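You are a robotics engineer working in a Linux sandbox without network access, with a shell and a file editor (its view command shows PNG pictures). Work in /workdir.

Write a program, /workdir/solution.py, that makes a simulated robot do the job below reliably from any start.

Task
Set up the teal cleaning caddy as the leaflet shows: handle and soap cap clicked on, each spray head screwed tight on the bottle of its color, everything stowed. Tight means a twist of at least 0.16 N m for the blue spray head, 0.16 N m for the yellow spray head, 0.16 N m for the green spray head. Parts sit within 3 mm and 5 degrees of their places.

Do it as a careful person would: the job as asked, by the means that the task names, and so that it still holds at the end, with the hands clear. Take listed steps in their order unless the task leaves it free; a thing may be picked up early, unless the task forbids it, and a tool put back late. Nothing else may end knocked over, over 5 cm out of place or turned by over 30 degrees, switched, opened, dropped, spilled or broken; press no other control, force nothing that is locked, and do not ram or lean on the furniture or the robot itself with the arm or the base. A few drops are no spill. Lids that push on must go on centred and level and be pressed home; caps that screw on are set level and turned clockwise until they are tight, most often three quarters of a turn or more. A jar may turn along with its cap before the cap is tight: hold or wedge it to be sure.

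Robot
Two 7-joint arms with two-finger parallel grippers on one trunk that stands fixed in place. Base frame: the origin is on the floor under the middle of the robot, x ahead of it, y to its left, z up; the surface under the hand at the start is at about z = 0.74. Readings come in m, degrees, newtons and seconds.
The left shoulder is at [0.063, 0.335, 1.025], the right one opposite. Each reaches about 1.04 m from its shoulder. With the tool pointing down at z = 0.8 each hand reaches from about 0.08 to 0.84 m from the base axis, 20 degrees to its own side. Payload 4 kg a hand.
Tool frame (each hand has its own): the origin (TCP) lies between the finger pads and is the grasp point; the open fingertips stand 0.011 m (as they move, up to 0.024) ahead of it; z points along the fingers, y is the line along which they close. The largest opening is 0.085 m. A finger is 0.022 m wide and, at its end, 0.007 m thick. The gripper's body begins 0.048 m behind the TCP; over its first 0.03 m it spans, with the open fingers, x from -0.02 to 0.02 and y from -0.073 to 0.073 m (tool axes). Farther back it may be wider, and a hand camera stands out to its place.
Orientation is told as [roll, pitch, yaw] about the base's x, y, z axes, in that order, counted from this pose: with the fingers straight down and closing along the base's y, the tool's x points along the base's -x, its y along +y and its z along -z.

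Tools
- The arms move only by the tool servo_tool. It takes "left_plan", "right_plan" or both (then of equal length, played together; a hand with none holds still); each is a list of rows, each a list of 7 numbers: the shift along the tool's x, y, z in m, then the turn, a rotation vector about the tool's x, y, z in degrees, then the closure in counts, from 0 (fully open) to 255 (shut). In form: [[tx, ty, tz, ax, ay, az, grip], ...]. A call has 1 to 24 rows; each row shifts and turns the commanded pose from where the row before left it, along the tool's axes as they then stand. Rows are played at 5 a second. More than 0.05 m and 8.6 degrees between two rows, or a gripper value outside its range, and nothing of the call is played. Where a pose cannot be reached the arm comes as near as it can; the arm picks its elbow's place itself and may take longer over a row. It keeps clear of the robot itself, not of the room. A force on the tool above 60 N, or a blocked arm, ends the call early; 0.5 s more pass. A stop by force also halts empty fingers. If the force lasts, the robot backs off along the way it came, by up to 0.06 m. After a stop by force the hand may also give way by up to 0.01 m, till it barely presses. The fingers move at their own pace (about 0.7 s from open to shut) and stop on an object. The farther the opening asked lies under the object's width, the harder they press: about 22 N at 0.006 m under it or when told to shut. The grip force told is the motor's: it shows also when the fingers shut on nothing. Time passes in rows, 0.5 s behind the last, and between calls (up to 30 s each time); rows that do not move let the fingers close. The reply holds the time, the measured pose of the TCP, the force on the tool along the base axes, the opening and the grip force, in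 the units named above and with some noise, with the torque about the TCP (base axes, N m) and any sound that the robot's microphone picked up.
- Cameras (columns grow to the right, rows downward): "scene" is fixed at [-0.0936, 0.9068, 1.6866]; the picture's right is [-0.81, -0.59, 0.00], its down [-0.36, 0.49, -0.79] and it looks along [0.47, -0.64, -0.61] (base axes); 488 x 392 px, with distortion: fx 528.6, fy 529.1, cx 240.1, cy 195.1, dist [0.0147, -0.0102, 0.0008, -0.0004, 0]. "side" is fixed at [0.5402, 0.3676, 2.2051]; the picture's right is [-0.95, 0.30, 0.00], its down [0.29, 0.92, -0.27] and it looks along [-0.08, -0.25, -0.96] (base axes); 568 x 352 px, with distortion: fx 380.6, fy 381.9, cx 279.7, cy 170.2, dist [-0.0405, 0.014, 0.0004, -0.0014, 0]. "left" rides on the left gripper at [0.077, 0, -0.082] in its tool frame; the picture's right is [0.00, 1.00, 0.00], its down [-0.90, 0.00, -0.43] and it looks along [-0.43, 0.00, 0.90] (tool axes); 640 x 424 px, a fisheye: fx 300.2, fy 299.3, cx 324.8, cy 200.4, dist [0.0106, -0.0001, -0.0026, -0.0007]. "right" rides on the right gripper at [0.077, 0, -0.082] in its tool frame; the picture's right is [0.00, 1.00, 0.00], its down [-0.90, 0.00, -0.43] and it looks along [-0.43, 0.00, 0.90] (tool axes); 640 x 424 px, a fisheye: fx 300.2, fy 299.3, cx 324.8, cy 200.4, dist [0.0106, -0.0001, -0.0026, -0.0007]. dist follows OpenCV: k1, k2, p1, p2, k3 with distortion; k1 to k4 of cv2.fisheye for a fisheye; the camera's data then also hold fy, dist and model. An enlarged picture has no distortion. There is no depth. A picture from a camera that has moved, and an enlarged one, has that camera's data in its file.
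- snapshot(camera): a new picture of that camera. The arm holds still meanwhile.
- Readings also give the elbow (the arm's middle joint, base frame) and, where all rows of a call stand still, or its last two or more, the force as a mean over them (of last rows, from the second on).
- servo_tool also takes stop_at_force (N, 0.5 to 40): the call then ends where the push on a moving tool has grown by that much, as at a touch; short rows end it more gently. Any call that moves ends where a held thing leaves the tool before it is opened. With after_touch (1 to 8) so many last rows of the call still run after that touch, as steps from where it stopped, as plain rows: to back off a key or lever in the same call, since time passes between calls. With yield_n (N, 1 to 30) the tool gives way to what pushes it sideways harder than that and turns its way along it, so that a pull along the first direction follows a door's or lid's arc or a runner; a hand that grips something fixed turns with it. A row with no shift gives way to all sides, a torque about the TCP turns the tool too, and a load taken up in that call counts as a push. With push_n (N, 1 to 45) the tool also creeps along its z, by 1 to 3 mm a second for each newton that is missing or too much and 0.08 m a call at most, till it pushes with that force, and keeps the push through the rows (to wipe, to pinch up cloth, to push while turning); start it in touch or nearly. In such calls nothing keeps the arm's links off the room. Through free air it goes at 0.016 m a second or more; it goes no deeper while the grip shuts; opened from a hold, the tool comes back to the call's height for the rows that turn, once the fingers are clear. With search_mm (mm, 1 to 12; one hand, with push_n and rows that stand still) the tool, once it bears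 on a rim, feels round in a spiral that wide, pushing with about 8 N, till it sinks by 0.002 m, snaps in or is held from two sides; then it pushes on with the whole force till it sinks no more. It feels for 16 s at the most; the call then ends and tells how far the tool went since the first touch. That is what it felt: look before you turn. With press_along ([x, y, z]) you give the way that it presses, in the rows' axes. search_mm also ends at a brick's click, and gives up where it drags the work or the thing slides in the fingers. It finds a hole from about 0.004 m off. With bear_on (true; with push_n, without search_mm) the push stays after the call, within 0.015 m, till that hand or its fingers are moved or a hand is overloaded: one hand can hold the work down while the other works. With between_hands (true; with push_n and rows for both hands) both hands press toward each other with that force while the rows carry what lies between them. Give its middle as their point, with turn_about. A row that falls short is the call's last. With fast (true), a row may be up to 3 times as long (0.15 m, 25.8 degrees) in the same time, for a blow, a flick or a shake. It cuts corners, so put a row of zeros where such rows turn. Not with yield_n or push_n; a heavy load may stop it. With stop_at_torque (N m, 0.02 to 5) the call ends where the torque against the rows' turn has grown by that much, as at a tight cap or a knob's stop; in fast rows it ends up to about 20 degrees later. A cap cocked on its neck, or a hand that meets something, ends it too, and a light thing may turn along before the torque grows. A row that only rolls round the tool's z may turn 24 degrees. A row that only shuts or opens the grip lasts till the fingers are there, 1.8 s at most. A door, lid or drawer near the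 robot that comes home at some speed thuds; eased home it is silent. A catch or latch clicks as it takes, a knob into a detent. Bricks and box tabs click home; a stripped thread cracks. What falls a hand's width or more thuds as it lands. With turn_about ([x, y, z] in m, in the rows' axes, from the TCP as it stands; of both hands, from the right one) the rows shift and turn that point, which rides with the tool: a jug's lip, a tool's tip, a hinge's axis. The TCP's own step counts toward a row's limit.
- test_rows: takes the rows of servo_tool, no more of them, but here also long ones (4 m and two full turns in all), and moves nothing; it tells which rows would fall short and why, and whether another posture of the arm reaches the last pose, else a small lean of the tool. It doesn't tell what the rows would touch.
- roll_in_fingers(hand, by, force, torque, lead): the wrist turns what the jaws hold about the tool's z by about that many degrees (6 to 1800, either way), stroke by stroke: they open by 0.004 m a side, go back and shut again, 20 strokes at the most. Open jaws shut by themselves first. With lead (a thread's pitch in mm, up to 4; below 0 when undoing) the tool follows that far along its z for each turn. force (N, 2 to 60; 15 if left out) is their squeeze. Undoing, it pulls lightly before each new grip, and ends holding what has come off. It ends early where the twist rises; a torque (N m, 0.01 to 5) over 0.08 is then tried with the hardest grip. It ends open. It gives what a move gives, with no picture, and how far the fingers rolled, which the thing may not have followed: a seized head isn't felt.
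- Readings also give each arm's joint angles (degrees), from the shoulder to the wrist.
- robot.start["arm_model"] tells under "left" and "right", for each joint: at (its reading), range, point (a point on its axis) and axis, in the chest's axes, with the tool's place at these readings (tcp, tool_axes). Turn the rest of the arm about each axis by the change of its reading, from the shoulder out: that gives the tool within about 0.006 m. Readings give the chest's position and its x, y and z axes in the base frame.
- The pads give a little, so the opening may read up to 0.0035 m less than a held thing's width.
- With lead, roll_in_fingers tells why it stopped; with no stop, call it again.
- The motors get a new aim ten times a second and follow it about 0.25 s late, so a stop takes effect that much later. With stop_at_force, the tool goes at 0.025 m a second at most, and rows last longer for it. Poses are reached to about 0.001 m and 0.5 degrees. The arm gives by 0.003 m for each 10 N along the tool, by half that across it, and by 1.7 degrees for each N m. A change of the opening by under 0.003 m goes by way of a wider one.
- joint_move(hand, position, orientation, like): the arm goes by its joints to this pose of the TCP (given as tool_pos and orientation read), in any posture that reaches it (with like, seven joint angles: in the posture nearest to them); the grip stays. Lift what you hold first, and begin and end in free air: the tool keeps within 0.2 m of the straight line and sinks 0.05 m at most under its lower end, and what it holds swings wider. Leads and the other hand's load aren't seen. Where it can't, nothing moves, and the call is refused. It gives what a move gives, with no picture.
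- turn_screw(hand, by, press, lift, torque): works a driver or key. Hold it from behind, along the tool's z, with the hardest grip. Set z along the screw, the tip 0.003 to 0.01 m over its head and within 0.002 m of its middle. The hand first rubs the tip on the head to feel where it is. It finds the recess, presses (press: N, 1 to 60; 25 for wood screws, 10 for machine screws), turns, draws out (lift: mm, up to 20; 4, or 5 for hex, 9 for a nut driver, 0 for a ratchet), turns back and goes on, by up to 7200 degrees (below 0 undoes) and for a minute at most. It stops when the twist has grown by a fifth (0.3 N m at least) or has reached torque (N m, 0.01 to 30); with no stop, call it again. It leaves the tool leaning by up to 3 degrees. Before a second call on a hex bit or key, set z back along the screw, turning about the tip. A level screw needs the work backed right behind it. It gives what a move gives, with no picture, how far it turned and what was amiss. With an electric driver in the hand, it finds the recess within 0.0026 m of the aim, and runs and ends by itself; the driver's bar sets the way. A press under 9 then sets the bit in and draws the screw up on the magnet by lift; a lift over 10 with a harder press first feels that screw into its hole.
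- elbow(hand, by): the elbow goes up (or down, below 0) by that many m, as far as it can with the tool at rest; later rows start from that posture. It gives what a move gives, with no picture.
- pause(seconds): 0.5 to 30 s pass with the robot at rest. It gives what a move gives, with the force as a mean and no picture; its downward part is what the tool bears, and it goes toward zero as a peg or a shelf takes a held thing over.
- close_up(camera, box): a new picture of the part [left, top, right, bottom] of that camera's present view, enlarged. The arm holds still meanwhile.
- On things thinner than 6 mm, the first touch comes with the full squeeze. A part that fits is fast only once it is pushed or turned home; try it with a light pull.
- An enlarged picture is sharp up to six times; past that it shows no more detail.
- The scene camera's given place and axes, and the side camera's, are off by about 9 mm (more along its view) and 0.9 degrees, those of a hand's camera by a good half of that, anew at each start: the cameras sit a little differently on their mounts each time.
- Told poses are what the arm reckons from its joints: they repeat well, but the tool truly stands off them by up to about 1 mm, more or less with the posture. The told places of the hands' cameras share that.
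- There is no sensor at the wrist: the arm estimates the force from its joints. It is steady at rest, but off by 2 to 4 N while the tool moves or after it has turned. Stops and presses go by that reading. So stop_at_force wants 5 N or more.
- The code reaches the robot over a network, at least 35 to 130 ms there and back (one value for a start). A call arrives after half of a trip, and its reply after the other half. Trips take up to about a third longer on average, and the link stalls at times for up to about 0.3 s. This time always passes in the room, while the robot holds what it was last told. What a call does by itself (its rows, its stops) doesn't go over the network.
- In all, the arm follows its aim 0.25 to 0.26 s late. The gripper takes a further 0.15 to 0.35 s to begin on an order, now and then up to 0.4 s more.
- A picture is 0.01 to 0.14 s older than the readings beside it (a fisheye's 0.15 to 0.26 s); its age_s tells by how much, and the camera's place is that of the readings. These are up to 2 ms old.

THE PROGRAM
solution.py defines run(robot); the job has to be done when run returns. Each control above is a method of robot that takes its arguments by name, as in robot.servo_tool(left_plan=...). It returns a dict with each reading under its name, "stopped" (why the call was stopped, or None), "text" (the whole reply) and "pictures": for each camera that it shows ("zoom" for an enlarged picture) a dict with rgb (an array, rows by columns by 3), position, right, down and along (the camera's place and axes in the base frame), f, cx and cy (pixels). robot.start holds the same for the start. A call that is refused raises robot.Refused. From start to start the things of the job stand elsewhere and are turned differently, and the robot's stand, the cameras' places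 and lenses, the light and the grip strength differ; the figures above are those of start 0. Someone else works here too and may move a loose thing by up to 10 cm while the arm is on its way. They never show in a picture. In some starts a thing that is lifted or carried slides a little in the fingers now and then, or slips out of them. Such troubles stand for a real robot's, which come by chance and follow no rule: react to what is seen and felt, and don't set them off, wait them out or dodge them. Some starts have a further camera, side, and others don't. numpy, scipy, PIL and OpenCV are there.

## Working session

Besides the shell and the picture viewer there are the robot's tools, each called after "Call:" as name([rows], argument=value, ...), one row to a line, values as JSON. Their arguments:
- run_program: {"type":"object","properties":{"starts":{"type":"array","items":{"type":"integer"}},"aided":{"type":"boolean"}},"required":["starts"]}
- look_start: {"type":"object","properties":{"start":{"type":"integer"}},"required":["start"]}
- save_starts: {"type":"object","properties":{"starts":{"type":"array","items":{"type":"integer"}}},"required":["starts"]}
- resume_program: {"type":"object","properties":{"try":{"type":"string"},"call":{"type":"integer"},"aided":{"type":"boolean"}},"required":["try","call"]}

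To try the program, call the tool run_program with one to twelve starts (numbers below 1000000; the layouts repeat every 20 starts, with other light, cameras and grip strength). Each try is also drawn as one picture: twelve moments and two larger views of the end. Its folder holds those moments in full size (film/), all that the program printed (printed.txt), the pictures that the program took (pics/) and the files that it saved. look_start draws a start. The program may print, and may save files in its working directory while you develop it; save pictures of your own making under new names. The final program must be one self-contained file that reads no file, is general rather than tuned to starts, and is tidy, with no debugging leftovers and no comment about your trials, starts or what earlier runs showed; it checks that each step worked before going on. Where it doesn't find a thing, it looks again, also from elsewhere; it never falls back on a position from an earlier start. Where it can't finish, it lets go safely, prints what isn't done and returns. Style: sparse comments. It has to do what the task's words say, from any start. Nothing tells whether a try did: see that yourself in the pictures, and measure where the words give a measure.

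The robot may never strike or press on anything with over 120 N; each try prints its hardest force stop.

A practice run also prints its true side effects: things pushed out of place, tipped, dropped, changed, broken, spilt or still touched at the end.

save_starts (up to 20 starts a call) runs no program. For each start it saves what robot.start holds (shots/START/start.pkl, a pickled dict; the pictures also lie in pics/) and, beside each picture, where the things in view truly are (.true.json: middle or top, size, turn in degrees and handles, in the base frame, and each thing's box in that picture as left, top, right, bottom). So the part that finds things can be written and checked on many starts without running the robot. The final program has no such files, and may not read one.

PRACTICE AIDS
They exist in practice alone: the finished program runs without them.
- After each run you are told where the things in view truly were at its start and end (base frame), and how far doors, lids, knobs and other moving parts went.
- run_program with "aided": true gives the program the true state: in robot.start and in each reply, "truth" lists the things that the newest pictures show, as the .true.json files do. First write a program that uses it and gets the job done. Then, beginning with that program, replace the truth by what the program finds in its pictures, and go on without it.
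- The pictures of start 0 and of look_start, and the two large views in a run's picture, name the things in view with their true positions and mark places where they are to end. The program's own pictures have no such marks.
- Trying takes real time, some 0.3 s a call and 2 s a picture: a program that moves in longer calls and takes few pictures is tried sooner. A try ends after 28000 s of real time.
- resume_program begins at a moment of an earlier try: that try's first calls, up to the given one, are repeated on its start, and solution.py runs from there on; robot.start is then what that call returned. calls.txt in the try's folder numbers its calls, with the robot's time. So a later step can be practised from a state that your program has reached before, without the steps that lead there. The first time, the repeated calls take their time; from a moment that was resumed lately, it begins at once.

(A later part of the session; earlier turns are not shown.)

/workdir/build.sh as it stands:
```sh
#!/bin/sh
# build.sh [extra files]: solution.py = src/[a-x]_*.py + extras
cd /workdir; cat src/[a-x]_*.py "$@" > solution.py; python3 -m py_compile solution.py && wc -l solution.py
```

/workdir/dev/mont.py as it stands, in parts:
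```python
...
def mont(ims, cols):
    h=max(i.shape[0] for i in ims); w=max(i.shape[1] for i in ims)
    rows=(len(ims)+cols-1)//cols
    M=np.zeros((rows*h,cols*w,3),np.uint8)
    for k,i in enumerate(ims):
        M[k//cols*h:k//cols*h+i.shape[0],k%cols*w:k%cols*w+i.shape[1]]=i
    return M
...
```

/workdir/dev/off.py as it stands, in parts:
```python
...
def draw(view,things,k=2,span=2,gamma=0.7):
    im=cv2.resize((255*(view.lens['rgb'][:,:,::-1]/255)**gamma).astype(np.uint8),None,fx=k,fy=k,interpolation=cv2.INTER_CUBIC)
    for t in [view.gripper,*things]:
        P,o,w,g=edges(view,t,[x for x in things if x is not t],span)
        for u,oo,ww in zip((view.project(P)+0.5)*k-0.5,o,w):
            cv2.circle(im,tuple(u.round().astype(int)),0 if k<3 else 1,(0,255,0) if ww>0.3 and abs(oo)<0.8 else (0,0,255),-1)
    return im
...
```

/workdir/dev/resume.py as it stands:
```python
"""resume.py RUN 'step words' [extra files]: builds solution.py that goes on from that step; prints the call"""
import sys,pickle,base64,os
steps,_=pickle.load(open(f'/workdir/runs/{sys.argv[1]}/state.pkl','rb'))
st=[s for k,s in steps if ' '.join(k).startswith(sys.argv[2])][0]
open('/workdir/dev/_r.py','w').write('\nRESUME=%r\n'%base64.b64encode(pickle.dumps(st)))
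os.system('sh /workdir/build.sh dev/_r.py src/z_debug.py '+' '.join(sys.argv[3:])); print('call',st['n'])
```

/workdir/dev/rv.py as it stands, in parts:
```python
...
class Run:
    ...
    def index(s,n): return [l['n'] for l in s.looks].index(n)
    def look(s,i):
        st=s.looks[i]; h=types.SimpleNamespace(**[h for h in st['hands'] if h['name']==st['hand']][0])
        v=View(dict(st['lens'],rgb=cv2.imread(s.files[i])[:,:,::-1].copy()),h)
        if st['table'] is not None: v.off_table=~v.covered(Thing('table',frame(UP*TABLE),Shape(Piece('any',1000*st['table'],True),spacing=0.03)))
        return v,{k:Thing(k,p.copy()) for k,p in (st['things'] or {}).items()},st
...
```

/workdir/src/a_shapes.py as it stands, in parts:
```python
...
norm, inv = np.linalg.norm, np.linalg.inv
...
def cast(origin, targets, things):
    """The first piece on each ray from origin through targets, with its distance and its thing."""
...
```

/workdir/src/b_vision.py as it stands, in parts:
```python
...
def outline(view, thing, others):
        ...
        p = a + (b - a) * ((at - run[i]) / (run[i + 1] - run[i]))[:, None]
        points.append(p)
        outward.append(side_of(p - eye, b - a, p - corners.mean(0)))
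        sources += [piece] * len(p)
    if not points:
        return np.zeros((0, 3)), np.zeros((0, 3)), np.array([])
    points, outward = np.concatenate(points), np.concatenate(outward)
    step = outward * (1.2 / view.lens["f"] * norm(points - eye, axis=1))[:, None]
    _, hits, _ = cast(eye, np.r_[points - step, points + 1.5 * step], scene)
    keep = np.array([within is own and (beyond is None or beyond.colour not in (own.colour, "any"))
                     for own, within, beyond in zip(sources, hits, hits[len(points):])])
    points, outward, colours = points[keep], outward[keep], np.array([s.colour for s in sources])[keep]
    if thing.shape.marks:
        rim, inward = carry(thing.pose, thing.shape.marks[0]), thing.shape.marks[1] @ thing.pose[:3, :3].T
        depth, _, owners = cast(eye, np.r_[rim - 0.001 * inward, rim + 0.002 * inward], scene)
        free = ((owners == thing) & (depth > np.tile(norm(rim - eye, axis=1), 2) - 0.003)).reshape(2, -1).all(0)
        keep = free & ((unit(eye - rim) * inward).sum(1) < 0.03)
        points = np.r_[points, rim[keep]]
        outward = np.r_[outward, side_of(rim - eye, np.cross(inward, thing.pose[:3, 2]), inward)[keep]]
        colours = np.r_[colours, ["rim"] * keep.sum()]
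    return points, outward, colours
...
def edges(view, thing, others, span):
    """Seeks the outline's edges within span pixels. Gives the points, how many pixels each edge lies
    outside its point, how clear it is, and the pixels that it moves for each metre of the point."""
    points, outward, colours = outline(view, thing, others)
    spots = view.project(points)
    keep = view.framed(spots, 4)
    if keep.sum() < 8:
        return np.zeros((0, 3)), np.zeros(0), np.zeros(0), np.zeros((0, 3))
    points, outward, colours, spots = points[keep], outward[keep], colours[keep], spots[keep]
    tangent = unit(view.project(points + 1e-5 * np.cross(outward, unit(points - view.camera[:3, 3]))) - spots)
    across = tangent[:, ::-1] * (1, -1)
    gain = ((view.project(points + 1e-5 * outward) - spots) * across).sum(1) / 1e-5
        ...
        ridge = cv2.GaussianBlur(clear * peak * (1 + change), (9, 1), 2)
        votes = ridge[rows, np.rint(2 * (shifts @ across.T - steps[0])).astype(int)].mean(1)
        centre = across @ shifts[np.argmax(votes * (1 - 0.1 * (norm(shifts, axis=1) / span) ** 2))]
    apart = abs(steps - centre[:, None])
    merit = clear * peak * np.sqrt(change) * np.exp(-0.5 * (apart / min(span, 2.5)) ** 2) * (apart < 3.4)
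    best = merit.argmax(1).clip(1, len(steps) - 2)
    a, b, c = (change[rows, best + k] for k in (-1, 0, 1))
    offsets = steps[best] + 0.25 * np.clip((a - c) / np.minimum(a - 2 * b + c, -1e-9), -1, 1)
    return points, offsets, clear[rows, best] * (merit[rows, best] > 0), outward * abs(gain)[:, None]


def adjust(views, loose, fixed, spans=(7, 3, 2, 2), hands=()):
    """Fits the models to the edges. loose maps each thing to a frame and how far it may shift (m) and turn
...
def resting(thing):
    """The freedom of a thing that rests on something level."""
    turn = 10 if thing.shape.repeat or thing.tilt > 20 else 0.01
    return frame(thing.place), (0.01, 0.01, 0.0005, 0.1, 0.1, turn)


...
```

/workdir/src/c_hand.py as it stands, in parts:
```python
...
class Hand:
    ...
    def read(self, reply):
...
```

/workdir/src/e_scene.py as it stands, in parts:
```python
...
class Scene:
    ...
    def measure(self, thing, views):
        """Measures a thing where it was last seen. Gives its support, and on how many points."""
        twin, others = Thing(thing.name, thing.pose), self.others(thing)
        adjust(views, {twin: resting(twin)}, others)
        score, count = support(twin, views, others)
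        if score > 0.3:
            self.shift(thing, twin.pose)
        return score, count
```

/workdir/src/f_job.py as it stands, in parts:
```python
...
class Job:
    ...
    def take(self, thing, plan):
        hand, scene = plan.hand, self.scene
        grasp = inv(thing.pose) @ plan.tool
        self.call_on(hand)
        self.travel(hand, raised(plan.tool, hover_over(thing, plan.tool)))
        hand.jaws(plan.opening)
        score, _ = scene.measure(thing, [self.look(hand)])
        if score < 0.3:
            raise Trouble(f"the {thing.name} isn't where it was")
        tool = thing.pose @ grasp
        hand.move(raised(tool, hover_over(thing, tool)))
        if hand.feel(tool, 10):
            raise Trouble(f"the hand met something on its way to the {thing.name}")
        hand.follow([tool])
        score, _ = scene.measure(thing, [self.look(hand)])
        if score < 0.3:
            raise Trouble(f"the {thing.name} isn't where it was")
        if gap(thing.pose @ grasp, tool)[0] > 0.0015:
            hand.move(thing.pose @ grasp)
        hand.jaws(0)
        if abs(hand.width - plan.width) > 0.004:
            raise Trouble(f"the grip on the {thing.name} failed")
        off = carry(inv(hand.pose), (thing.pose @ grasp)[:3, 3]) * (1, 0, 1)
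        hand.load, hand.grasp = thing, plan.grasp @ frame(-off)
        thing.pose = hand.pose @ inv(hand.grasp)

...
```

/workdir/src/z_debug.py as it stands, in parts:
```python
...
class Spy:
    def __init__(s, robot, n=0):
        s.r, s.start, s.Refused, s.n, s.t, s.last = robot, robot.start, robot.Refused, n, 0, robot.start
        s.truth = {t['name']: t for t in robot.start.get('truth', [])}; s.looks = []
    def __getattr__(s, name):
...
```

```bash
cd /workdir; cut -c1-190 runs/020_start2/log.txt | grep -v -e '  search' -e '  seek' -e jaws | sed 's/stopped in row/row/; s/the force on the tool changed.*/touch/'
```

```text
  12    24 PARK left
  13    58   travel left [ 420.  520. 1150.] -> None [-11.  13.  23.  73.  -5.  95.   5.]
  13    58 PARK right
  14    61   travel right [ 420. -520. 1150.] -> None [-11.  13.  23.  73.  -5.  95.   5.]
  14    61 FIT handle
  14    61   plan_move handle caddy (caddy [0. 0. 4.] 0.056) 0.04 -> (0.1514 right pitch 0 w 14 open 44 roll 23) 
  15    65   travel right [ 647.2 -384.4  955.9] -> None [-2. 42.  8. 61. -6. 77. 26.]
  17    67   measure handle -> (0.5906 195) by [ 0.7 -1.  -0. ] 0.3 err [-0.1 -1.4  0.4] yaw -0.1 tilt 0.0/1
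  19    71   feel right [ 647.9 -385.4  909.3] 10 -> False lag [ 0.2  0.4 -0.6] w 44.5 F [-0.2  2.3 -0.7]
  21    72   measure handle -> (0.5132 212) by [ 0.1  0.1 -0.1] 0.1 err [-0.  -1.3  0.3] yaw 0.0 tilt 0.0/1
  24    76   measure_load right -> (0.4697 213) handle base [ 2.3 -0.   0.2] turn [-0.   0.9 -0.1] err [1.5 0.2 0.2] yaw 0.3 tilt 1.0/1
  26    83   travel right [511.3 -34.7 988.1] -> None [ 28.  35. -10.  69.   7.  77.  52.]
  29    89   measure caddy -> (0.5734 245) by [-0.6  0.  -0. ] -0.1 err [-0.3 -0.3 -0.4] yaw -0.1 tilt 0.0/0
  29    89   measure_load right -> (0.4854 81) handle base [0.  0.  0.1] turn [-0.  0.  0.] err [0.7 1.1 0. ] yaw 0.1 tilt 0.3/1
  30    89   measure_load right -> (0.7324 96) handle base [-2.5 -0.2  0.5] turn [ 0.1 -0.9  0. ] err [ 0.6 -0.1 -0.4] yaw 0.1 tilt 1.1/1
  33    94   feel right [510.8 -34.7 969.7] -> False lag [-0.1 -0.4  0.4] w 14.0 F [ 1.7 -0.1 -1.1]
  35    95   measure caddy -> (0.5965 242) by [-0.2 -0.2 -0.1] -0.1 err [-0.6 -0.5 -0.5] yaw -0.2 tilt 0.0/0
  35    95   measure_load right -> (0.5235 80) handle base [ 0.5 -0.   0.2] turn [-0.   0.2  0. ] err [-0.3 -0.1 -1.5] yaw -0.3 tilt 0.4/0
  36    95   measure_load right -> (0.7228 94) handle base [-0.2 -0.1  0.3] turn [ 0.  -0.1  0. ] err [-0.4 -0.2 -1.7] yaw -0.3 tilt 0.3/0
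  37    97 PARK left
  38   102   travel left [ 420.  520. 1150.] -> None [-10.  13.  25.  73.  -6.  95.   6.]
  39   105   heard: snap
  39   105   feel right [510.6 -34.9 905.1] -> False lag [-1.  -0.   2.1] w 14.0 F [-1.7 -0.4  2.5]
  40   106 RELEASE right
  43   109   measure caddy -> (0.6121 242) by [-0.9 -0.3 -0.1] -0.1 err [-0.5 -0.8 -0.6] yaw -0.3 tilt 0.0/0
  43   109   measure handle -> (0.194 19) by [0. 0. 0.] -0.0 err [-0.5 -0.8 -1.1] yaw -0.3 tilt 0.0/0
  43   109 FIT blue bottle
  43   109   plan_move blue bottle caddy (caddy [-82.  47.   4.] 0.036) 0.02 -> (0.003271 left pitch 0 w 27 open 57 roll -18) 
  43   109 PARK right
  45   116   travel right [ 420. -520. 1150.] -> None [-10.  13.  24.  73.  -6.  95.   6.]
  46   120   travel left [330.1 271.2 925.2] -> None [ 13.   6.   1. 126.  -0.  49.  18.]
  48   122   measure blue bottle -> (0.4912 255) by [-0.4  0.  -0. ] 0.0 err [-0.3  0.3  0.2] yaw 0.0 tilt 0.0/0
  50   126   feel left [329.7 271.2 881.1] 10 -> False lag [-0.1 -0.4  0.6] w 57.2 F [ 1.1  3.6 -1.1]
  52   127   measure blue bottle -> (0.6275 326) by [-0.2 -0.2 -0.1] -0.0 err [-0.5  0.1  0. ] yaw 0.0 tilt 0.0/0
  55   130   measure_load left -> (0.5486 315) blue bottle base [-0.  -0.1  0.1] turn [ 0.  -0.1 -0. ] err [-0.6  0.2  0. ] yaw 0.0 tilt 0.1/0
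  59   141   travel left [557.   46.  946.2] -> None [ 29.  40.  -0.  67.   0.  73. -14.]
  60   141   measure caddy -> (0.552 175) by [-0.1  0.5  0.1] 0.2 err [-0.6 -0.3 -0.5] yaw -0.1 tilt 0.0/0
  60   141   measure_load left -> (0.6938 315) blue bottle base [ 0.  -0.1 -0.1] turn [ 0.  0. -0.] err [-0.5 -0.1  0.3] yaw 0.0 tilt 0.3/1
  62   144   feel left [556.6  46.7 927.3] -> False lag [-0.2  0.3  0.5] w 26.8 F [ 2.6  2.  -0.1]
  64   145   measure caddy -> (0.5774 174) by [-0.1  0.1  0.1] -0.1 err [-0.7 -0.1 -0.3] yaw -0.2 tilt 0.0/0
  64   145   measure_load left -> (0.6645 314) blue bottle base [-0.1 -0.1 -0. ] turn [ 0.  -0.1 -0. ] err [-0.4 -0.3  0.4] yaw 0.0 tilt 0.2/1
  66   149   feel left [556.5  46.8 882.4] -> False lag [ 0.7 -0.3  3.5] w 26.8 F [-0.6 -0.4  6.6]
  67   150 RELEASE left
  70   153   measure caddy -> (0.5827 198) by [-0.4  0.   0.1] 0.0 err [-1.1 -0.1 -0.3] yaw -0.1 tilt 0.0/0
  70   153   measure blue bottle -> (0.5815 225) by [-0.2 -0.4  0.1] 0.0 err [-1.   0.5 -0.3] yaw 0.0 tilt 0.0/0
  70   153 FIT yellow bottle
  70   153   plan_move yellow bottle caddy (caddy [ 0. 47.  4.] 0.036) 0.02 -> (0.2723 left pitch 8 w 27 open 57 roll 6) 
  71   158   travel left [766.4 262.1 924.9] -> None [ 7. 57.  4. 38. -2. 77. -4.]
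  73   160   measure yellow bottle -> (0.5064 217) by [-2.  -0.2 -0. ] 0.0 err [-0.5 -0.   0.1] yaw 0.0 tilt 0.0/0
  75   164   feel left [764.5 262.  881.9] 10 -> False lag [-0.3  0.3  0.1] w 57.7 F [-2.7  0.4  1.5]
  77   165   measure yellow bottle -> (0.6223 285) by [-0.   0.1 -0. ] 0.0 err [-0.5  0.   0.1] yaw 0.0 tilt 0.0/0
  81   170   measure_load left -> (0.5684 277) yellow bottle base [-0.8  0.  -0.1] turn [-0.  -0.4 -0. ] err [-0.   0.4 -0.4] yaw 0.0 tilt 0.2/0
  85   180   travel left [553.6 -35.1 947.1] -> None [ 41.  41.   4.  65.   2.  67. -38.]
  86   180   measure caddy -> (0.6048 217) by [ 1.4 -0.2 -0.1] 0.0 err [ 0.3 -0.3 -0.3] yaw -0.1 tilt 0.0/0
  86   180   measure_load left -> (0.6261 276) yellow bottle base [ 0.   0.  -0.1] turn [-0. -0. -0.] err [-0.1  0.4  0.2] yaw 0.0 tilt 0.4/0
  88   184   feel left [554.9 -35.2 928. ] -> False lag [ 0.1  0.  -0.2] w 26.8 F [1.5 0.6 0.6]
  90   185   measure caddy -> (0.6096 173) by [-1.3 -0.  -0. ] 0.1 err [-1.  -0.3 -0.4] yaw -0.0 tilt 0.0/0
  90   185   measure_load left -> (0.6275 274) yellow bottle base [-0.  -0.  -0.1] turn [ 0. -0. -0.] err [-0.8  0.3 -0.1] yaw 0.0 tilt 0.4/0
  93   190   stopped: row 10 (left hand): touch
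  93   190   feel left [553.6 -35.3 882.9] -> True lag [0. 0. 0.] w 26.8 F [-0.5 -0.1  3.3]
  94   191 RELEASE left
  97   194   measure caddy -> (0.5961 209) by [1.1 0.  0. ] -0.2 err [ 0.1 -0.3 -0.3] yaw -0.2 tilt 0.0/0
  97   194   measure yellow bottle -> (0.2374 193) by [0. 0. 0.] 0.0 err [ 0.1  0.6 -0.4] yaw 0.0 tilt 0.0/0
  97   194 FIT green bottle
  97   194   plan_move green bottle caddy (caddy [82. 47.  4.] 0.036) 0.02 -> (0.2874 left pitch 0 w 27 open 57 roll 5) 
  98   198   travel left [464.  182.5 925.3] -> None [ 20.  24.   0. 100.  -0.  56.  -5.]
 100   200   measure green bottle -> (0.6491 258) by [-0.8  0.2 -0. ] -0.0 err [-0.7  0.6  0.3] yaw 0.0 tilt 0.0/0
 102   204   feel left [463.3 182.6 881.2] 10 -> False lag [ 0.2 -0.4 -0.5] w 57.7 F [-2.2 -0.2  0.1]
 104   205   measure green bottle -> (0.6913 325) by [-0.1 -0.  -0.1] -0.0 err [-0.8  0.6  0.2] yaw 0.0 tilt 0.0/0
 107   209   measure_load left -> (0.6498 317) green bottle base [-0.8 -0.3  0.1] turn [ 0.1 -0.4  0. ] err [-0.9  0.3 -0.1] yaw 0.0 tilt 0.2/0
 109   216   travel left [ 557.1 -117.5  945.7] -> None [40. 57. -6. 33.  5. 90.  2.]
 110   216   measure caddy -> (0.557 168) by [-0.3  0.5 -0. ] 0.1 err [-0.2  0.2 -0.4] yaw -0.1 tilt 0.0/0
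 110   216   measure_load left -> (0.691 308) green bottle base [-0.1 -0.2 -0. ] turn [ 0.1 -0.   0. ] err [-1.   0.7 -0.5] yaw 0.0 tilt 0.2/0
 112   219   feel left [ 556.8 -116.9  926.6] -> False lag [ 0.1 -0.7  0. ] w 26.5 F [-0.2  1.6  0.8]
 114   220   measure caddy -> (0.5817 180) by [ 0.2  0.  -0. ] 0.1 err [ 0.   0.3 -0.4] yaw 0.0 tilt 0.0/0
 114   220   measure_load left -> (0.6546 309) green bottle base [-0.1 -0.1 -0.1] turn [ 0.  -0.1  0. ] err [-0.3 -0.2 -0.2] yaw 0.0 tilt 0.3/0
 118   227   feel left [ 557.2 -116.8  881.5] -> False lag [ 0.2 -0.7  3.5] w 26.5 F [-0.5  1.5  5.9]
 119   228 RELEASE left
 123   232   measure caddy -> (0.535 184) by [ 0.2  0.  -0. ] -0.0 err [ 0.3  0.3 -0.4] yaw 0.0 tilt 0.0/0
 123   232   measure green bottle -> (0.5448 223) by [0.4 0.1 0.1] 0.0 err [-0.4  0.4 -0.3] yaw 0.0 tilt 0.0/0
 123   232 FIT blue head
 123   232   plan_move blue head blue bottle (blue bottle [  0.   0. 127.] 0.109) 0.108 -> (0.2848 left pitch 0 w 19 open 49 roll -83) 
 125   239   travel left [415.3 285.6 969.8] -> None [ -5.  13. -14. 108.   3.  60.  80.]
 127   241   measure blue head -> (0.5484 146) by [ 0.1 -0.2  0. ] 0.2 err [ 0.4 -0.6  0.3] yaw 0.3 tilt 0.0/0
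 131   248   feel left [415.4 285.4 912.2] 10 -> False lag [ 0.1 -0.  -0.1] w 49.1 F [-1.1  0.2  0.4]
 133   249   measure blue head -> (0.2963 170) by [0. 0. 0.] -0.0 err [ 0.4 -0.6  0.3] yaw 0.3 tilt 0.0/0
 133   249 TROUBLE the blue head isn't where it was
 133   249 END cpu 68
```

```bash
cd /workdir/dev && K=1.25 COLS=2 python3 rv.py 020_start2 86 90 97 133
```

```text
(no output)
```

View /workdir/dev/t.png

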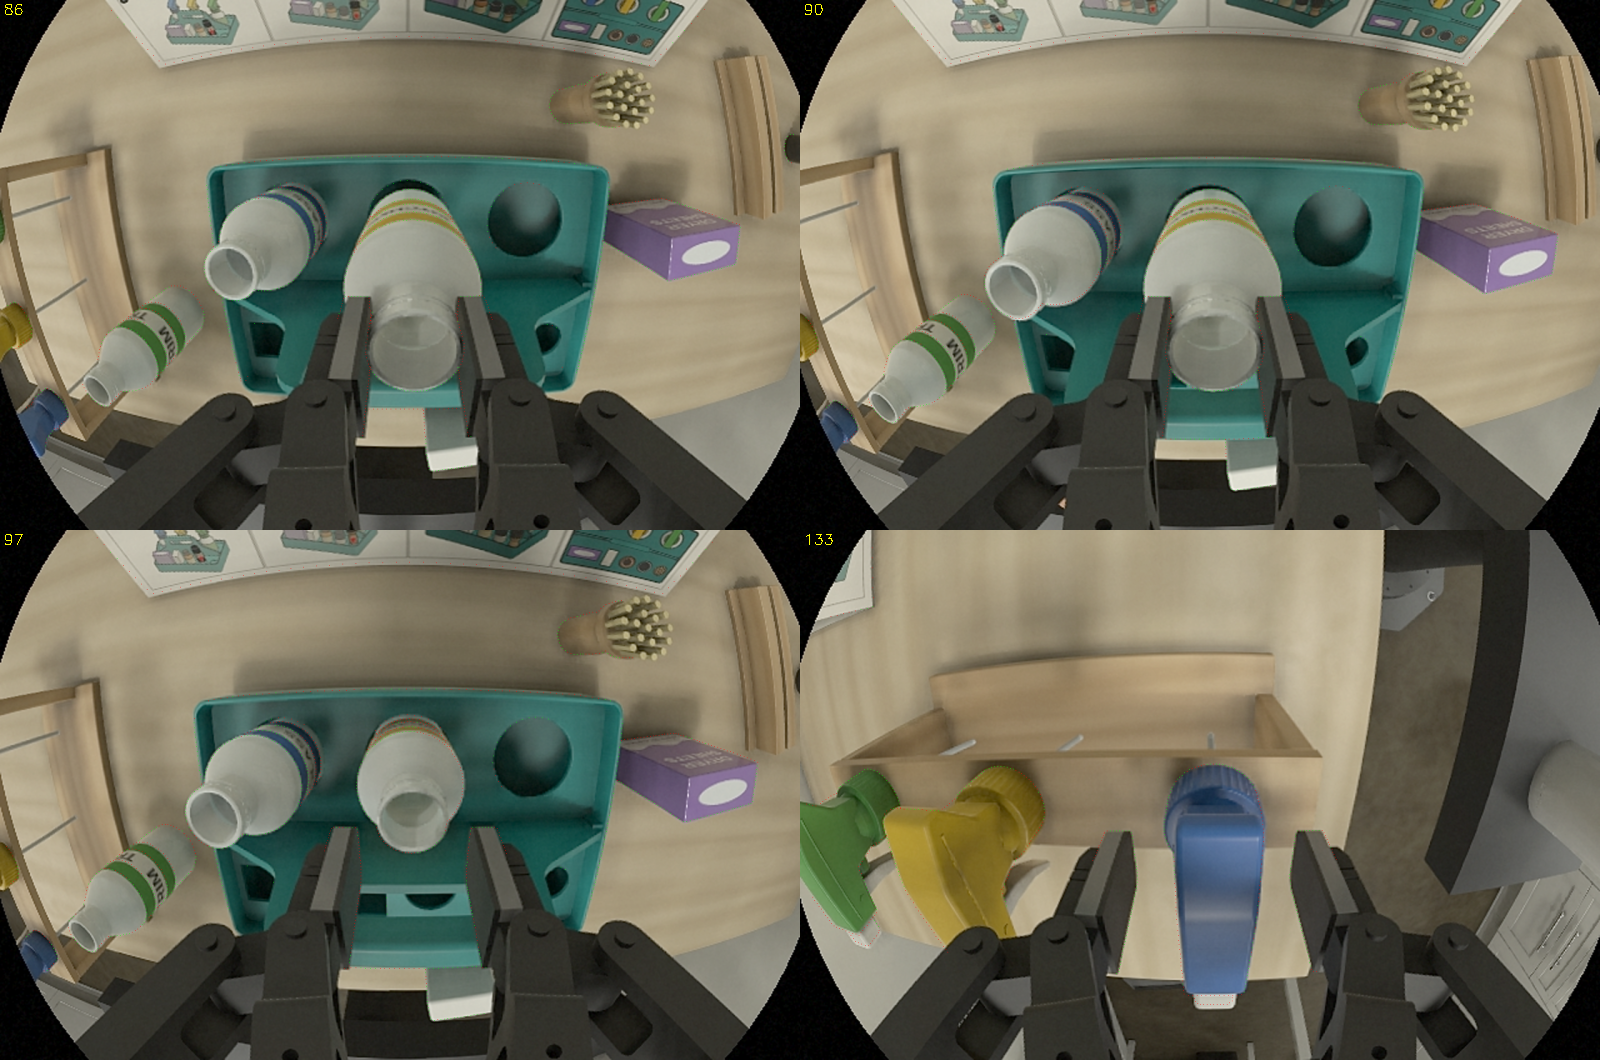

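```bash
cd /workdir/dev && cat > q1.py <<'E'
from rv import *
R=Run('020_start2'); ims=[]
for n in (86,90):
    v,T,st=R.look(R.index(n)); c=T['caddy']; adjust([v],{c:resting(c)},[t for t in T.values() if t is not c])
    im=draw(v,list(T.values()),k=4); ims.append(im[4*110:4*230,4*150:4*510])
cv2.imwrite('t.png',mont(ims,1))
E
python3 q1.py
```

```text
(no output)
```

View /workdir/dev/t.png

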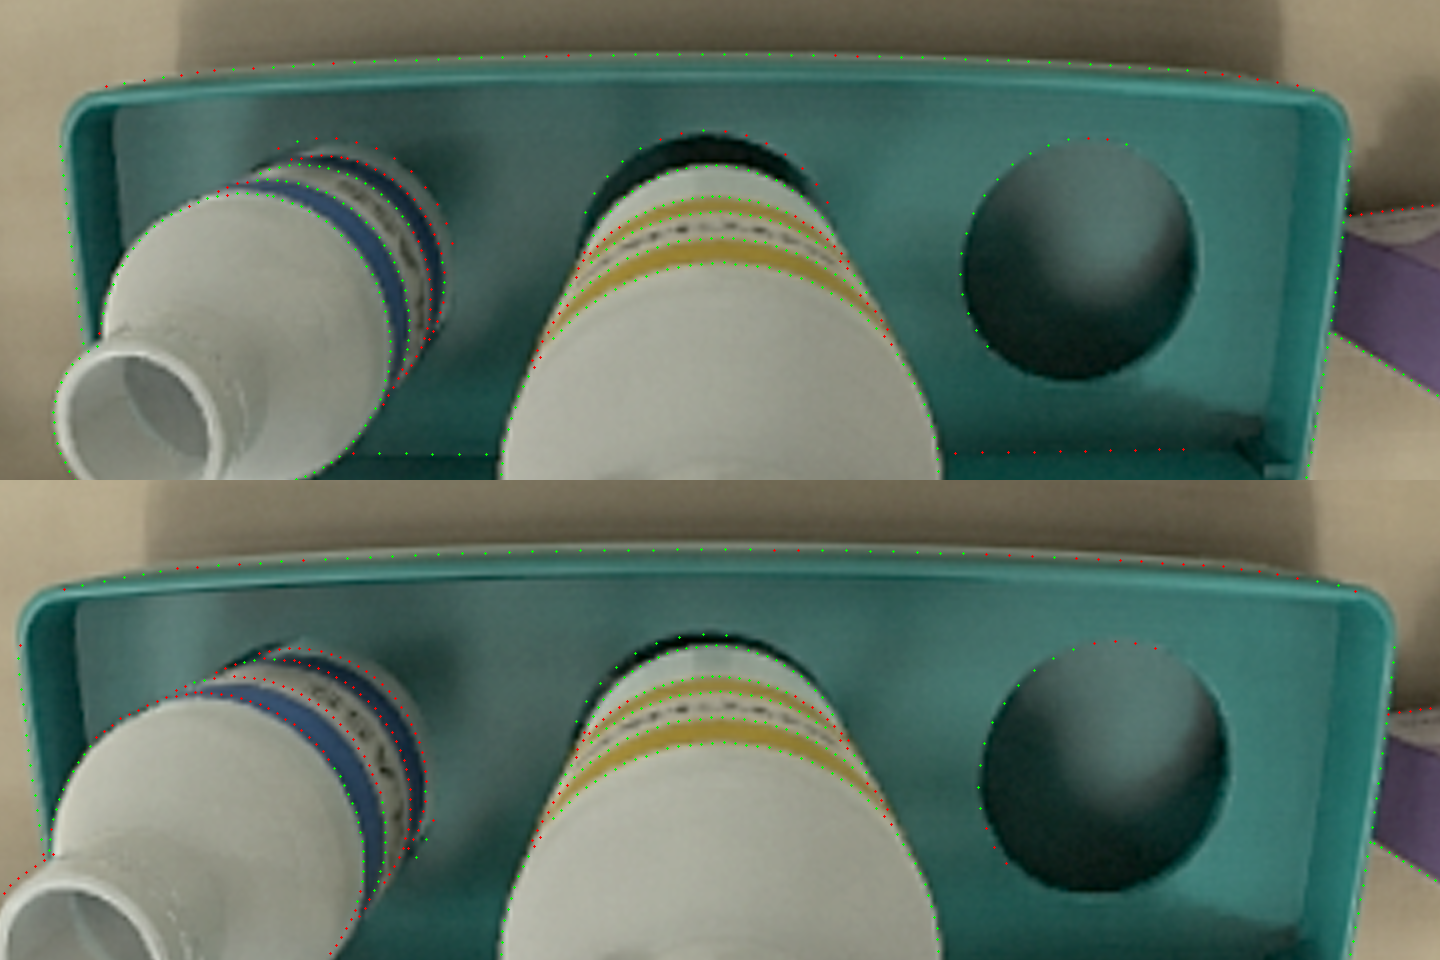

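```bash
cd /workdir && python3 - <<'E'
s=open('src/b_vision.py').read()
s=s.replace('''    _, hits, _ = cast(eye, np.r_[points - step, points + 1.5 * step], scene)
''','''    depth, hits, _ = cast(eye, np.r_[points - step, points + 1.5 * step], scene)
''')
s=s.replace('''    points, outward, colours = points[keep], outward[keep], np.array([s.colour for s in sources])[keep]
''','''    if thing.shape.marks:  # at a graze the glossy walls mirror the table
        keep &= norm(points - eye, axis=1) - depth[:len(points)] < 5 * norm(step, axis=1)
    points, outward, colours = points[keep], outward[keep], np.array([s.colour for s in sources])[keep]
''')
s=s.replace('''    return points, offsets, clear[rows, best] * (merit[rows, best] > 0), outward * abs(gain)[:, None]
''','''    doubt = np.hypot(1, 0.0004 * gain)
    return points, offsets / doubt, clear[rows, best] * (merit[rows, best] > 0), outward * (abs(gain) / doubt)[:, None]
''')
s=s.replace('''    outside its point, how clear it is, and the pixels that it moves for each metre of the point."""''','''    outside its point, how clear it is, and the pixels that it moves for each metre of the point.
    Pixels count less close up, where the models are coarser than the picture."""''')
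open('src/b_vision.py','w').write(s)
s=open('src/f_job.py').read()
s=s.replace("if score < 0.3:","if score < 0.15:")
open('src/f_job.py','w').write(s)
s=open('src/e_scene.py').read()
s=s.replace("if score > 0.3:","if score > 0.15:")
open('src/e_scene.py','w').write(s)
E
cat > dev/x1.py <<'E'
PARTS=PARTS[4:]
E
python3 dev/resume.py 020_start2 'fit blue head' dev/x1.py
```

```text
1474 solution.py
call 123
```

Call:
resume_program(try="020_start2", call=123, aided=true)

```text
start 2: the program crashed; ended at 233 s after 0 calls; force stops 0; side effects: none; picture: runs/021_start2/film.png
truly, at the start (base frame, m): cleaning caddy middle [0.511, -0.035, 0.77], turned -90.0 degrees; blue spray bottle middle [0.33, 0.271, 0.808], turned 7.0 degrees; yellow spray bottle middle [0.767, 0.262, 0.808], turned 96.0 degrees; green spray bottle middle [0.464, 0.182, 0.808], turned -6.0 degrees; dryer sheet box middle [0.552, -0.235, 0.79], turned -82.0 degrees; eraser pad middle [0.389, -0.074, 0.787], turned -171.0 degrees; soap bottle middle [0.352, 0.077, 0.791], turned -145.0 degrees; trash bag roll middle [0.648, -0.482, 0.787], turned -64.0 degrees; scrub brush middle [0.642, -0.159, 0.789], turned 141.0 degrees; caddy handle middle [0.648, -0.384, 0.826], turned 18.0 degrees; blue spray head middle [0.415, 0.299, 0.84], turned -90.0 degrees; yellow spray head middle [0.5, 0.299, 0.84], turned -90.0 degrees; green spray head middle [0.585, 0.3, 0.84], turned -90.0 degrees; soap cap middle [0.347, -0.164, 0.75], turned 115.0 degrees; drying stand middle [0.5, 0.286, 0.8], turned -90.0 degrees
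truly, at the end (base frame, m): cleaning caddy middle [0.51, -0.035, 0.77], turned -90.0 degrees; blue spray bottle middle [0.557, 0.046, 0.812], turned 21.0 degrees; yellow spray bottle middle [0.557, -0.036, 0.812], turned 96.0 degrees; green spray bottle middle [0.558, -0.117, 0.812], turned -36.0 degrees; dryer sheet box middle [0.552, -0.235, 0.79], turned -82.0 degrees; eraser pad middle [0.389, -0.074, 0.787], turned -171.0 degrees; soap bottle middle [0.352, 0.077, 0.791], turned -145.0 degrees; trash bag roll middle [0.648, -0.482, 0.787], turned -64.0 degrees; scrub brush middle [0.642, -0.159, 0.789], turned 141.0 degrees; caddy handle middle [0.51, -0.035, 0.825], turned 90.0 degrees; blue spray head middle [0.415, 0.299, 0.84], turned -90.0 degrees; yellow spray head middle [0.5, 0.299, 0.84], turned -90.0 degrees; green spray head middle [0.585, 0.3, 0.84], turned -90.0 degrees; soap cap middle [0.347, -0.164, 0.75], turned 115.0 degrees; leaflet middle [0.785, -0.035, 0.873], turned -90.0 degrees; slotted holder middle [0.647, -0.383, 0.758], turned -72.0 degrees
CRASH
Traceback (most recent call last):
  File "solution.py", line 1473, in run
    log('END cpu %.0f' % (time.process_time() - t0)); pickle.dump((STEPS, SPY.looks), open('state.pkl', 'wb'))
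                                                      ~~~~~~~~~~~^^^^^^^^^^^^^^^^^^^^^^^^^^^^^^^^^^^^^^^^^^^^^
AttributeError: Can't get local object 'Spy.__getattr__.<locals>.call'
```

```bash
cd /workdir && sed -i "s/s.looks = \[\]$/s.looks = []; s.now = dict(s.truth)/" src/z_debug.py && grep -n "s.now = dict" src/z_debug.py | cut -c1-60 && python3 dev/resume.py 020_start2 'fit blue head' dev/x1.py
```

```text
12:        s.truth = {t['name']: t for t in robot.start.get(
1474 solution.py
call 123
```

Call:
resume_program(try="020_start2", call=123, aided=true)

```text
start 2: the program ran to its end; ended at 680 s after 213 calls; force stops 0; side effects: kit sheets broken; kit sheets is still touched; picture: runs/022_start2/film.png
truly, at the start (base frame, m): cleaning caddy middle [0.511, -0.035, 0.77], turned -90.0 degrees; blue spray bottle middle [0.33, 0.271, 0.808], turned 7.0 degrees; yellow spray bottle middle [0.767, 0.262, 0.808], turned 96.0 degrees; green spray bottle middle [0.464, 0.182, 0.808], turned -6.0 degrees; dryer sheet box middle [0.552, -0.235, 0.79], turned -82.0 degrees; eraser pad middle [0.389, -0.074, 0.787], turned -171.0 degrees; soap bottle middle [0.352, 0.077, 0.791], turned -145.0 degrees; trash bag roll middle [0.648, -0.482, 0.787], turned -64.0 degrees; scrub brush middle [0.642, -0.159, 0.789], turned 141.0 degrees; caddy handle middle [0.648, -0.384, 0.826], turned 18.0 degrees; blue spray head middle [0.415, 0.299, 0.84], turned -90.0 degrees; yellow spray head middle [0.5, 0.299, 0.84], turned -90.0 degrees; green spray head middle [0.585, 0.3, 0.84], turned -90.0 degrees; soap cap middle [0.347, -0.164, 0.75], turned 115.0 degrees; drying stand middle [0.5, 0.286, 0.8], turned -90.0 degrees
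truly, at the end (base frame, m): cleaning caddy middle [0.511, -0.035, 0.77], turned -90.0 degrees; blue spray bottle middle [0.56, 0.048, 0.812], turned -96.0 degrees; yellow spray bottle middle [0.559, -0.034, 0.812], turned 129.0 degrees; green spray bottle middle [0.559, -0.116, 0.812], turned 168.0 degrees; dryer sheet box middle [0.552, -0.235, 0.79], turned -82.0 degrees; eraser pad middle [0.389, -0.074, 0.787], turned -171.0 degrees; soap bottle middle [0.352, 0.077, 0.791], turned -145.0 degrees; trash bag roll middle [0.648, -0.482, 0.787], turned -64.0 degrees; scrub brush middle [0.642, -0.159, 0.789], turned 141.0 degrees; caddy handle middle [0.511, -0.035, 0.825], turned 90.0 degrees; blue spray head middle [0.573, 0.048, 0.845], turned -180.0 degrees; yellow spray head middle [0.572, -0.034, 0.847], turned -180.0 degrees; green spray head middle [0.573, -0.117, 0.847], turned 180.0 degrees; soap cap middle [0.347, -0.164, 0.75], turned 115.0 degrees; slotted holder middle [0.647, -0.383, 0.758], turned -72.0 degrees; leaflet middle [0.785, -0.035, 0.873], turned -90.0 degrees
Not done: the grip on the dryer box failed
```

```bash
cd /workdir; cut -c1-170 runs/022_start2/log.txt | grep -v -e '  search' -e '  seek' -e travel | sed 's/stopped in row/row/; s/the force on the tool changed.*/touch/' | awk 'NR<52 || /^(yellow|green) head/ || /TROUBLE|heard|stopped|dryer/' ; tail -4 runs/022_start2/log.txt
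```

```text
 123     0 FIT blue head
 123     0   plan_move blue head blue bottle (blue bottle [  0.   0. 127.] 0.109) 0.108 -> (0.2848 left pitch 0 w 19 open 49 roll -83) 
 126   241   jaws left 0.0494 -> None lag [-0.2  0.1 -0. ] w 49.1 F [-0.1  0.9  1.3]
 127   241   measure blue head -> (0.5656 149) by [-0.1 -0.5 -0. ] 0.2 err [ 0.2 -0.8  0.3] yaw 0.3 tilt 0.0/0
 129   245   feel left [415.2 285.2 912.2] 10 -> False lag [ 0.6  0.3 -0.4] w 49.1 F [ 1.8 -0.2  0.4]
 131   246   measure blue head -> (0.3061 170) by [-0.1  0.5 -0.1] 0.1 err [ 0.1 -0.3  0.2] yaw 0.4 tilt 0.0/0
 132   249   jaws left 0 -> None lag [ 0.7  0.4 -0.2] w 19.5 F [ 0.6  1.3 -0.8]
 134   251   measure_load left -> (0.2972 166) blue head base [ 0.2 -0.   0.4] turn [-0.   0.3  0. ] err [ 0.  -0.3 -0.1] yaw 0.1 tilt 0.2/0
 137   256   measure caddy -> (0.5905 189) by [-0.3 -0.7 -0. ] -0.1 err [-0.1 -0.4 -0.4] yaw -0.1 tilt 0.0/0
 137   256   measure blue bottle -> (0.2266 117) by [-0.5  0.5  0. ] -0.0 err [-0.6  0.7 -0.4] yaw 0.0 tilt 0.0/0
 137   256   measure_load left -> (0.4188 166) blue head base [-0.  -0.   0.2] turn [-0.   0.2  0. ] err [-0.  -0.1 -0.7] yaw 0.1 tilt 0.4/0
 141   266   feel left [556.5  46.3 939.5] -> False lag [ 0.2 -0.6 -1.5] w 19.5 F [3.6 2.  0.7]
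 144   268   measure caddy -> (0.5545 136) by [ 0.   0.6 -0. ] 0.1 err [-0.   0.3 -0.5] yaw -0.1 tilt 0.0/0
 144   268   measure blue bottle -> (0.4993 171) by [ 0.1 -0.5  0. ] 0.0 err [-0.6  0.8 -0.4] yaw 0.0 tilt 0.0/0
 144   268   measure_load left -> (0.4487 167) blue head base [-0.  -0.   0.1] turn [ 0.   0.1 -0. ] err [ 0.3 -0.6 -1.2] yaw -0.2 tilt 0.2/0
 147   272   feel left [556.5  46.3 920.6] -> False lag [0.7 0.2 2.3] w 19.5 F [-0.2 -1.   4.7]
 148   273 RELEASE left
 149   275   jaws left 0.0265 -> None lag [0.6 0.2 0.1] w 26.5 F [-0.2 -0.9  0.3]
 151   277   measure caddy -> (0.6198 146) by [ 0.2 -0.4 -0. ] -0.1 err [ 0.1 -0.2 -0.5] yaw -0.1 tilt 0.0/0
 151   277   measure blue head -> (0.5924 147) by [0.  1.5 0. ] 0.2 err [ 0.3 -0.6  0.1] yaw 0.0 tilt 0.0/0
 151   277 TIGHTEN blue head
 151   277   plan_turning blue head blue bottle -> (1.062 (left pitch 0 w 19 open 35 roll 135 ~)) 
 154   286   jaws left 0.0354 -> None lag [ 0.2  0.3 -0.8] w 35.6 F [-0.4 -1.6 -1.6]
 155   286   measure blue head -> (0.5541 155) by [-0.5 -0.8  0.1] -0.0 err [-0.1 -1.3  0.2] yaw -0.0 tilt 0.0/0
 157   291   feel left [556.2  47.1 923.1] 10 -> False lag [ 0.4  0.5 -0.8] w 35.6 F [ 1.5  2.3 -0.7]
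 159   292   measure blue head -> (0.2805 171) by [ 0.5 -0.6  0.1] 0.2 err [ 0.3 -1.9  0.3] yaw 0.1 tilt 0.0/0
 160   294   jaws left 0 -> None lag [ 0.2  0.4 -0.9] w 19.5 F [ 0.5  2.2 -0.4]
 163   298   press left [556.4  47.3 922.2] 12 -> None lag [ 1.4 -0.4  5.9] w 19.5 F [-1.   2.5 10.4]
 165   305   stroke left [556.7  46.3 870.8] 110.1 -114.8 12 -> None lag [2.2 0.6 6.2] w 19.5 F [-3.   2.9 12. ]
blue head 0 1.7983007344700708 -114.47440749387499 None
 169   315   press left [557.   47.7 920.4] 12 -> None lag [1.5 0.  5.9] w 19.5 F [-0.5  0.4 12.1]
 171   323   stroke left [557.3  46.7 869. ] 110.5 -114.8 12 -> None lag [1.6 0.4 5.9] w 19.5 F [ 2.2  1.7 12.4]
blue head 1 3.8956613730506406 -114.57443337181991 None
 175   334   press left [557.   47.7 918.3] 34 -> None lag [ 3.9 -1.1 17. ] w 19.5 F [-1.4  2.7 29.2]
 176   335   stopped: row 5 (left hand): the torque grew by the amount asked; the commanded pose is now the measured one
 176   335   stroke left [557.3  46.7 866.9] 110.4 -114.8 34 -> row 5 (left hand): the torque grew by the amount asked; the commanded pose is now the measured 
blue head 2 3.8016992655300896 94.52562945044536 row 5 (left hand): the torque grew by the amount 
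 177   337   press left [557.2  47.7 918.4] 34 -> None lag [ 3.7 -1.1 16.9] w 19.5 F [ 0.2 -1.4 23.5]
 179   347   stroke left [557.3  46.7 867. ] 94.53 -114.8 34 -> None lag [ 3.7 -1.3 16.8] w 19.5 F [ 1.6  1.1 21.3]
blue head 3 5.995661373050631 -114.57443337181991 None
 183   358   press left [557.   47.7 916.2] 34 -> None lag [ 3.2 -2.3 17.3] w 19.5 F [ 0.8  2.9 22. ]
 185   373   stroke left [557.3  46.7 864.8] 110.2 -114.8 34 -> None lag [ 3.4 -2.7 18.7] w 19.5 F [-0.4  3.4 22.7]
blue head 4 6.399373263410779 -114.47438183397696 None
 189   384   press left [557.   47.7 915.8] 34 -> None lag [ 2.6 -2.7 17.3] w 19.5 F [-4.5  3.4 21.3]
 190   385   stopped: row 4 (left hand): the torque grew by the amount asked; the commanded pose is now the measured one
 190   385   stroke left [557.3  46.7 864.4] 110.5 -114.8 34 -> row 4 (left hand): the torque grew by the amount asked; the commanded pose is now the measured 
blue head 5 5.898222392336727 100.02561264060353 row 4 (left hand): the torque grew by the amount 
 193   391 RELEASE left
 194   393   jaws left 0.0265 -> None lag [0.2 0.3 0.2] w 26.5 F [ 3.3 -2.5  0.4]
 197   396   measure caddy -> (0.4794 118) by [ 0.5 -0.6  0. ] -0.1 err [ 0.6  0.3 -0.5] yaw -0.2 tilt 0.0/0
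 197   396   measure blue head -> (0.5915 151) by [-0.   1.6  0.1] 0.1 err [-1.1 -0.3 -0.5] yaw -0.1 tilt 0.0/0
 245   478   stopped: row 14 (right hand): the torque grew by the amount asked; the commanded pose is now the measured one
yellow head 0 0.9000000000000119 19.75172821675085 row 14 (right hand): the torque grew by the amoun
yellow head 1 1.8993549123584863 -109.84837031295274 None
yellow head 2 3.6961116886845558 -109.84842931343701 None
 258   518   stopped: row 14 (right hand): the torque grew by the amount asked; the commanded pose is now the measured one
yellow head 3 4.3999999999999595 53.85170355128659 row 14 (right hand): the torque grew by the amoun
green head 0 2.0969707043148045 -114.7584734850202 None
 315   632   stopped: row 13 (right hand): the torque grew by the amount asked; the commanded pose is now the measured one
green head 1 2.5969707043147494 20.941974966975806 row 13 (right hand): the torque grew by the amoun
green head 2 4.09820235656011 -114.95842976856864 None
 322   657   stopped: row 19 (right hand): the torque grew by the amount asked; the commanded pose is now the measured one
green head 3 4.501573941466219 26.44170770539057 row 19 (right hand): the torque grew by the amoun
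 328   665 FIT dryer box
 328   665   plan_move dryer box caddy (caddy [-90. -50.   4.] 0.036) 0.02 -> (0.6294 right pitch 8 w 30 open 60 roll -79) 
 331   672   measure dryer box -> (0.6029 120) by [-0.2  0.5 -0.1] -0.0 err [ 0.3  0.3 -0.4] yaw 0.3 tilt 0.0/0
 335   678   measure dryer box -> (0.6123 120) by [-0.   0.4 -0.2] 0.0 err [ 0.2  0.8 -0.6] yaw 0.3 tilt 0.0/0
 336   680   heard: crack
 336   680 TROUBLE the grip on the dryer box failed
 336   680   heard: crack
 336   680   jaws right 0 -> None lag [-0.6 -0.4 -0.6] w 23.9 F [ 0.4 -1.   1.4]
 336   680 TROUBLE the grip on the dryer box failed
 336   680 END cpu 12
```

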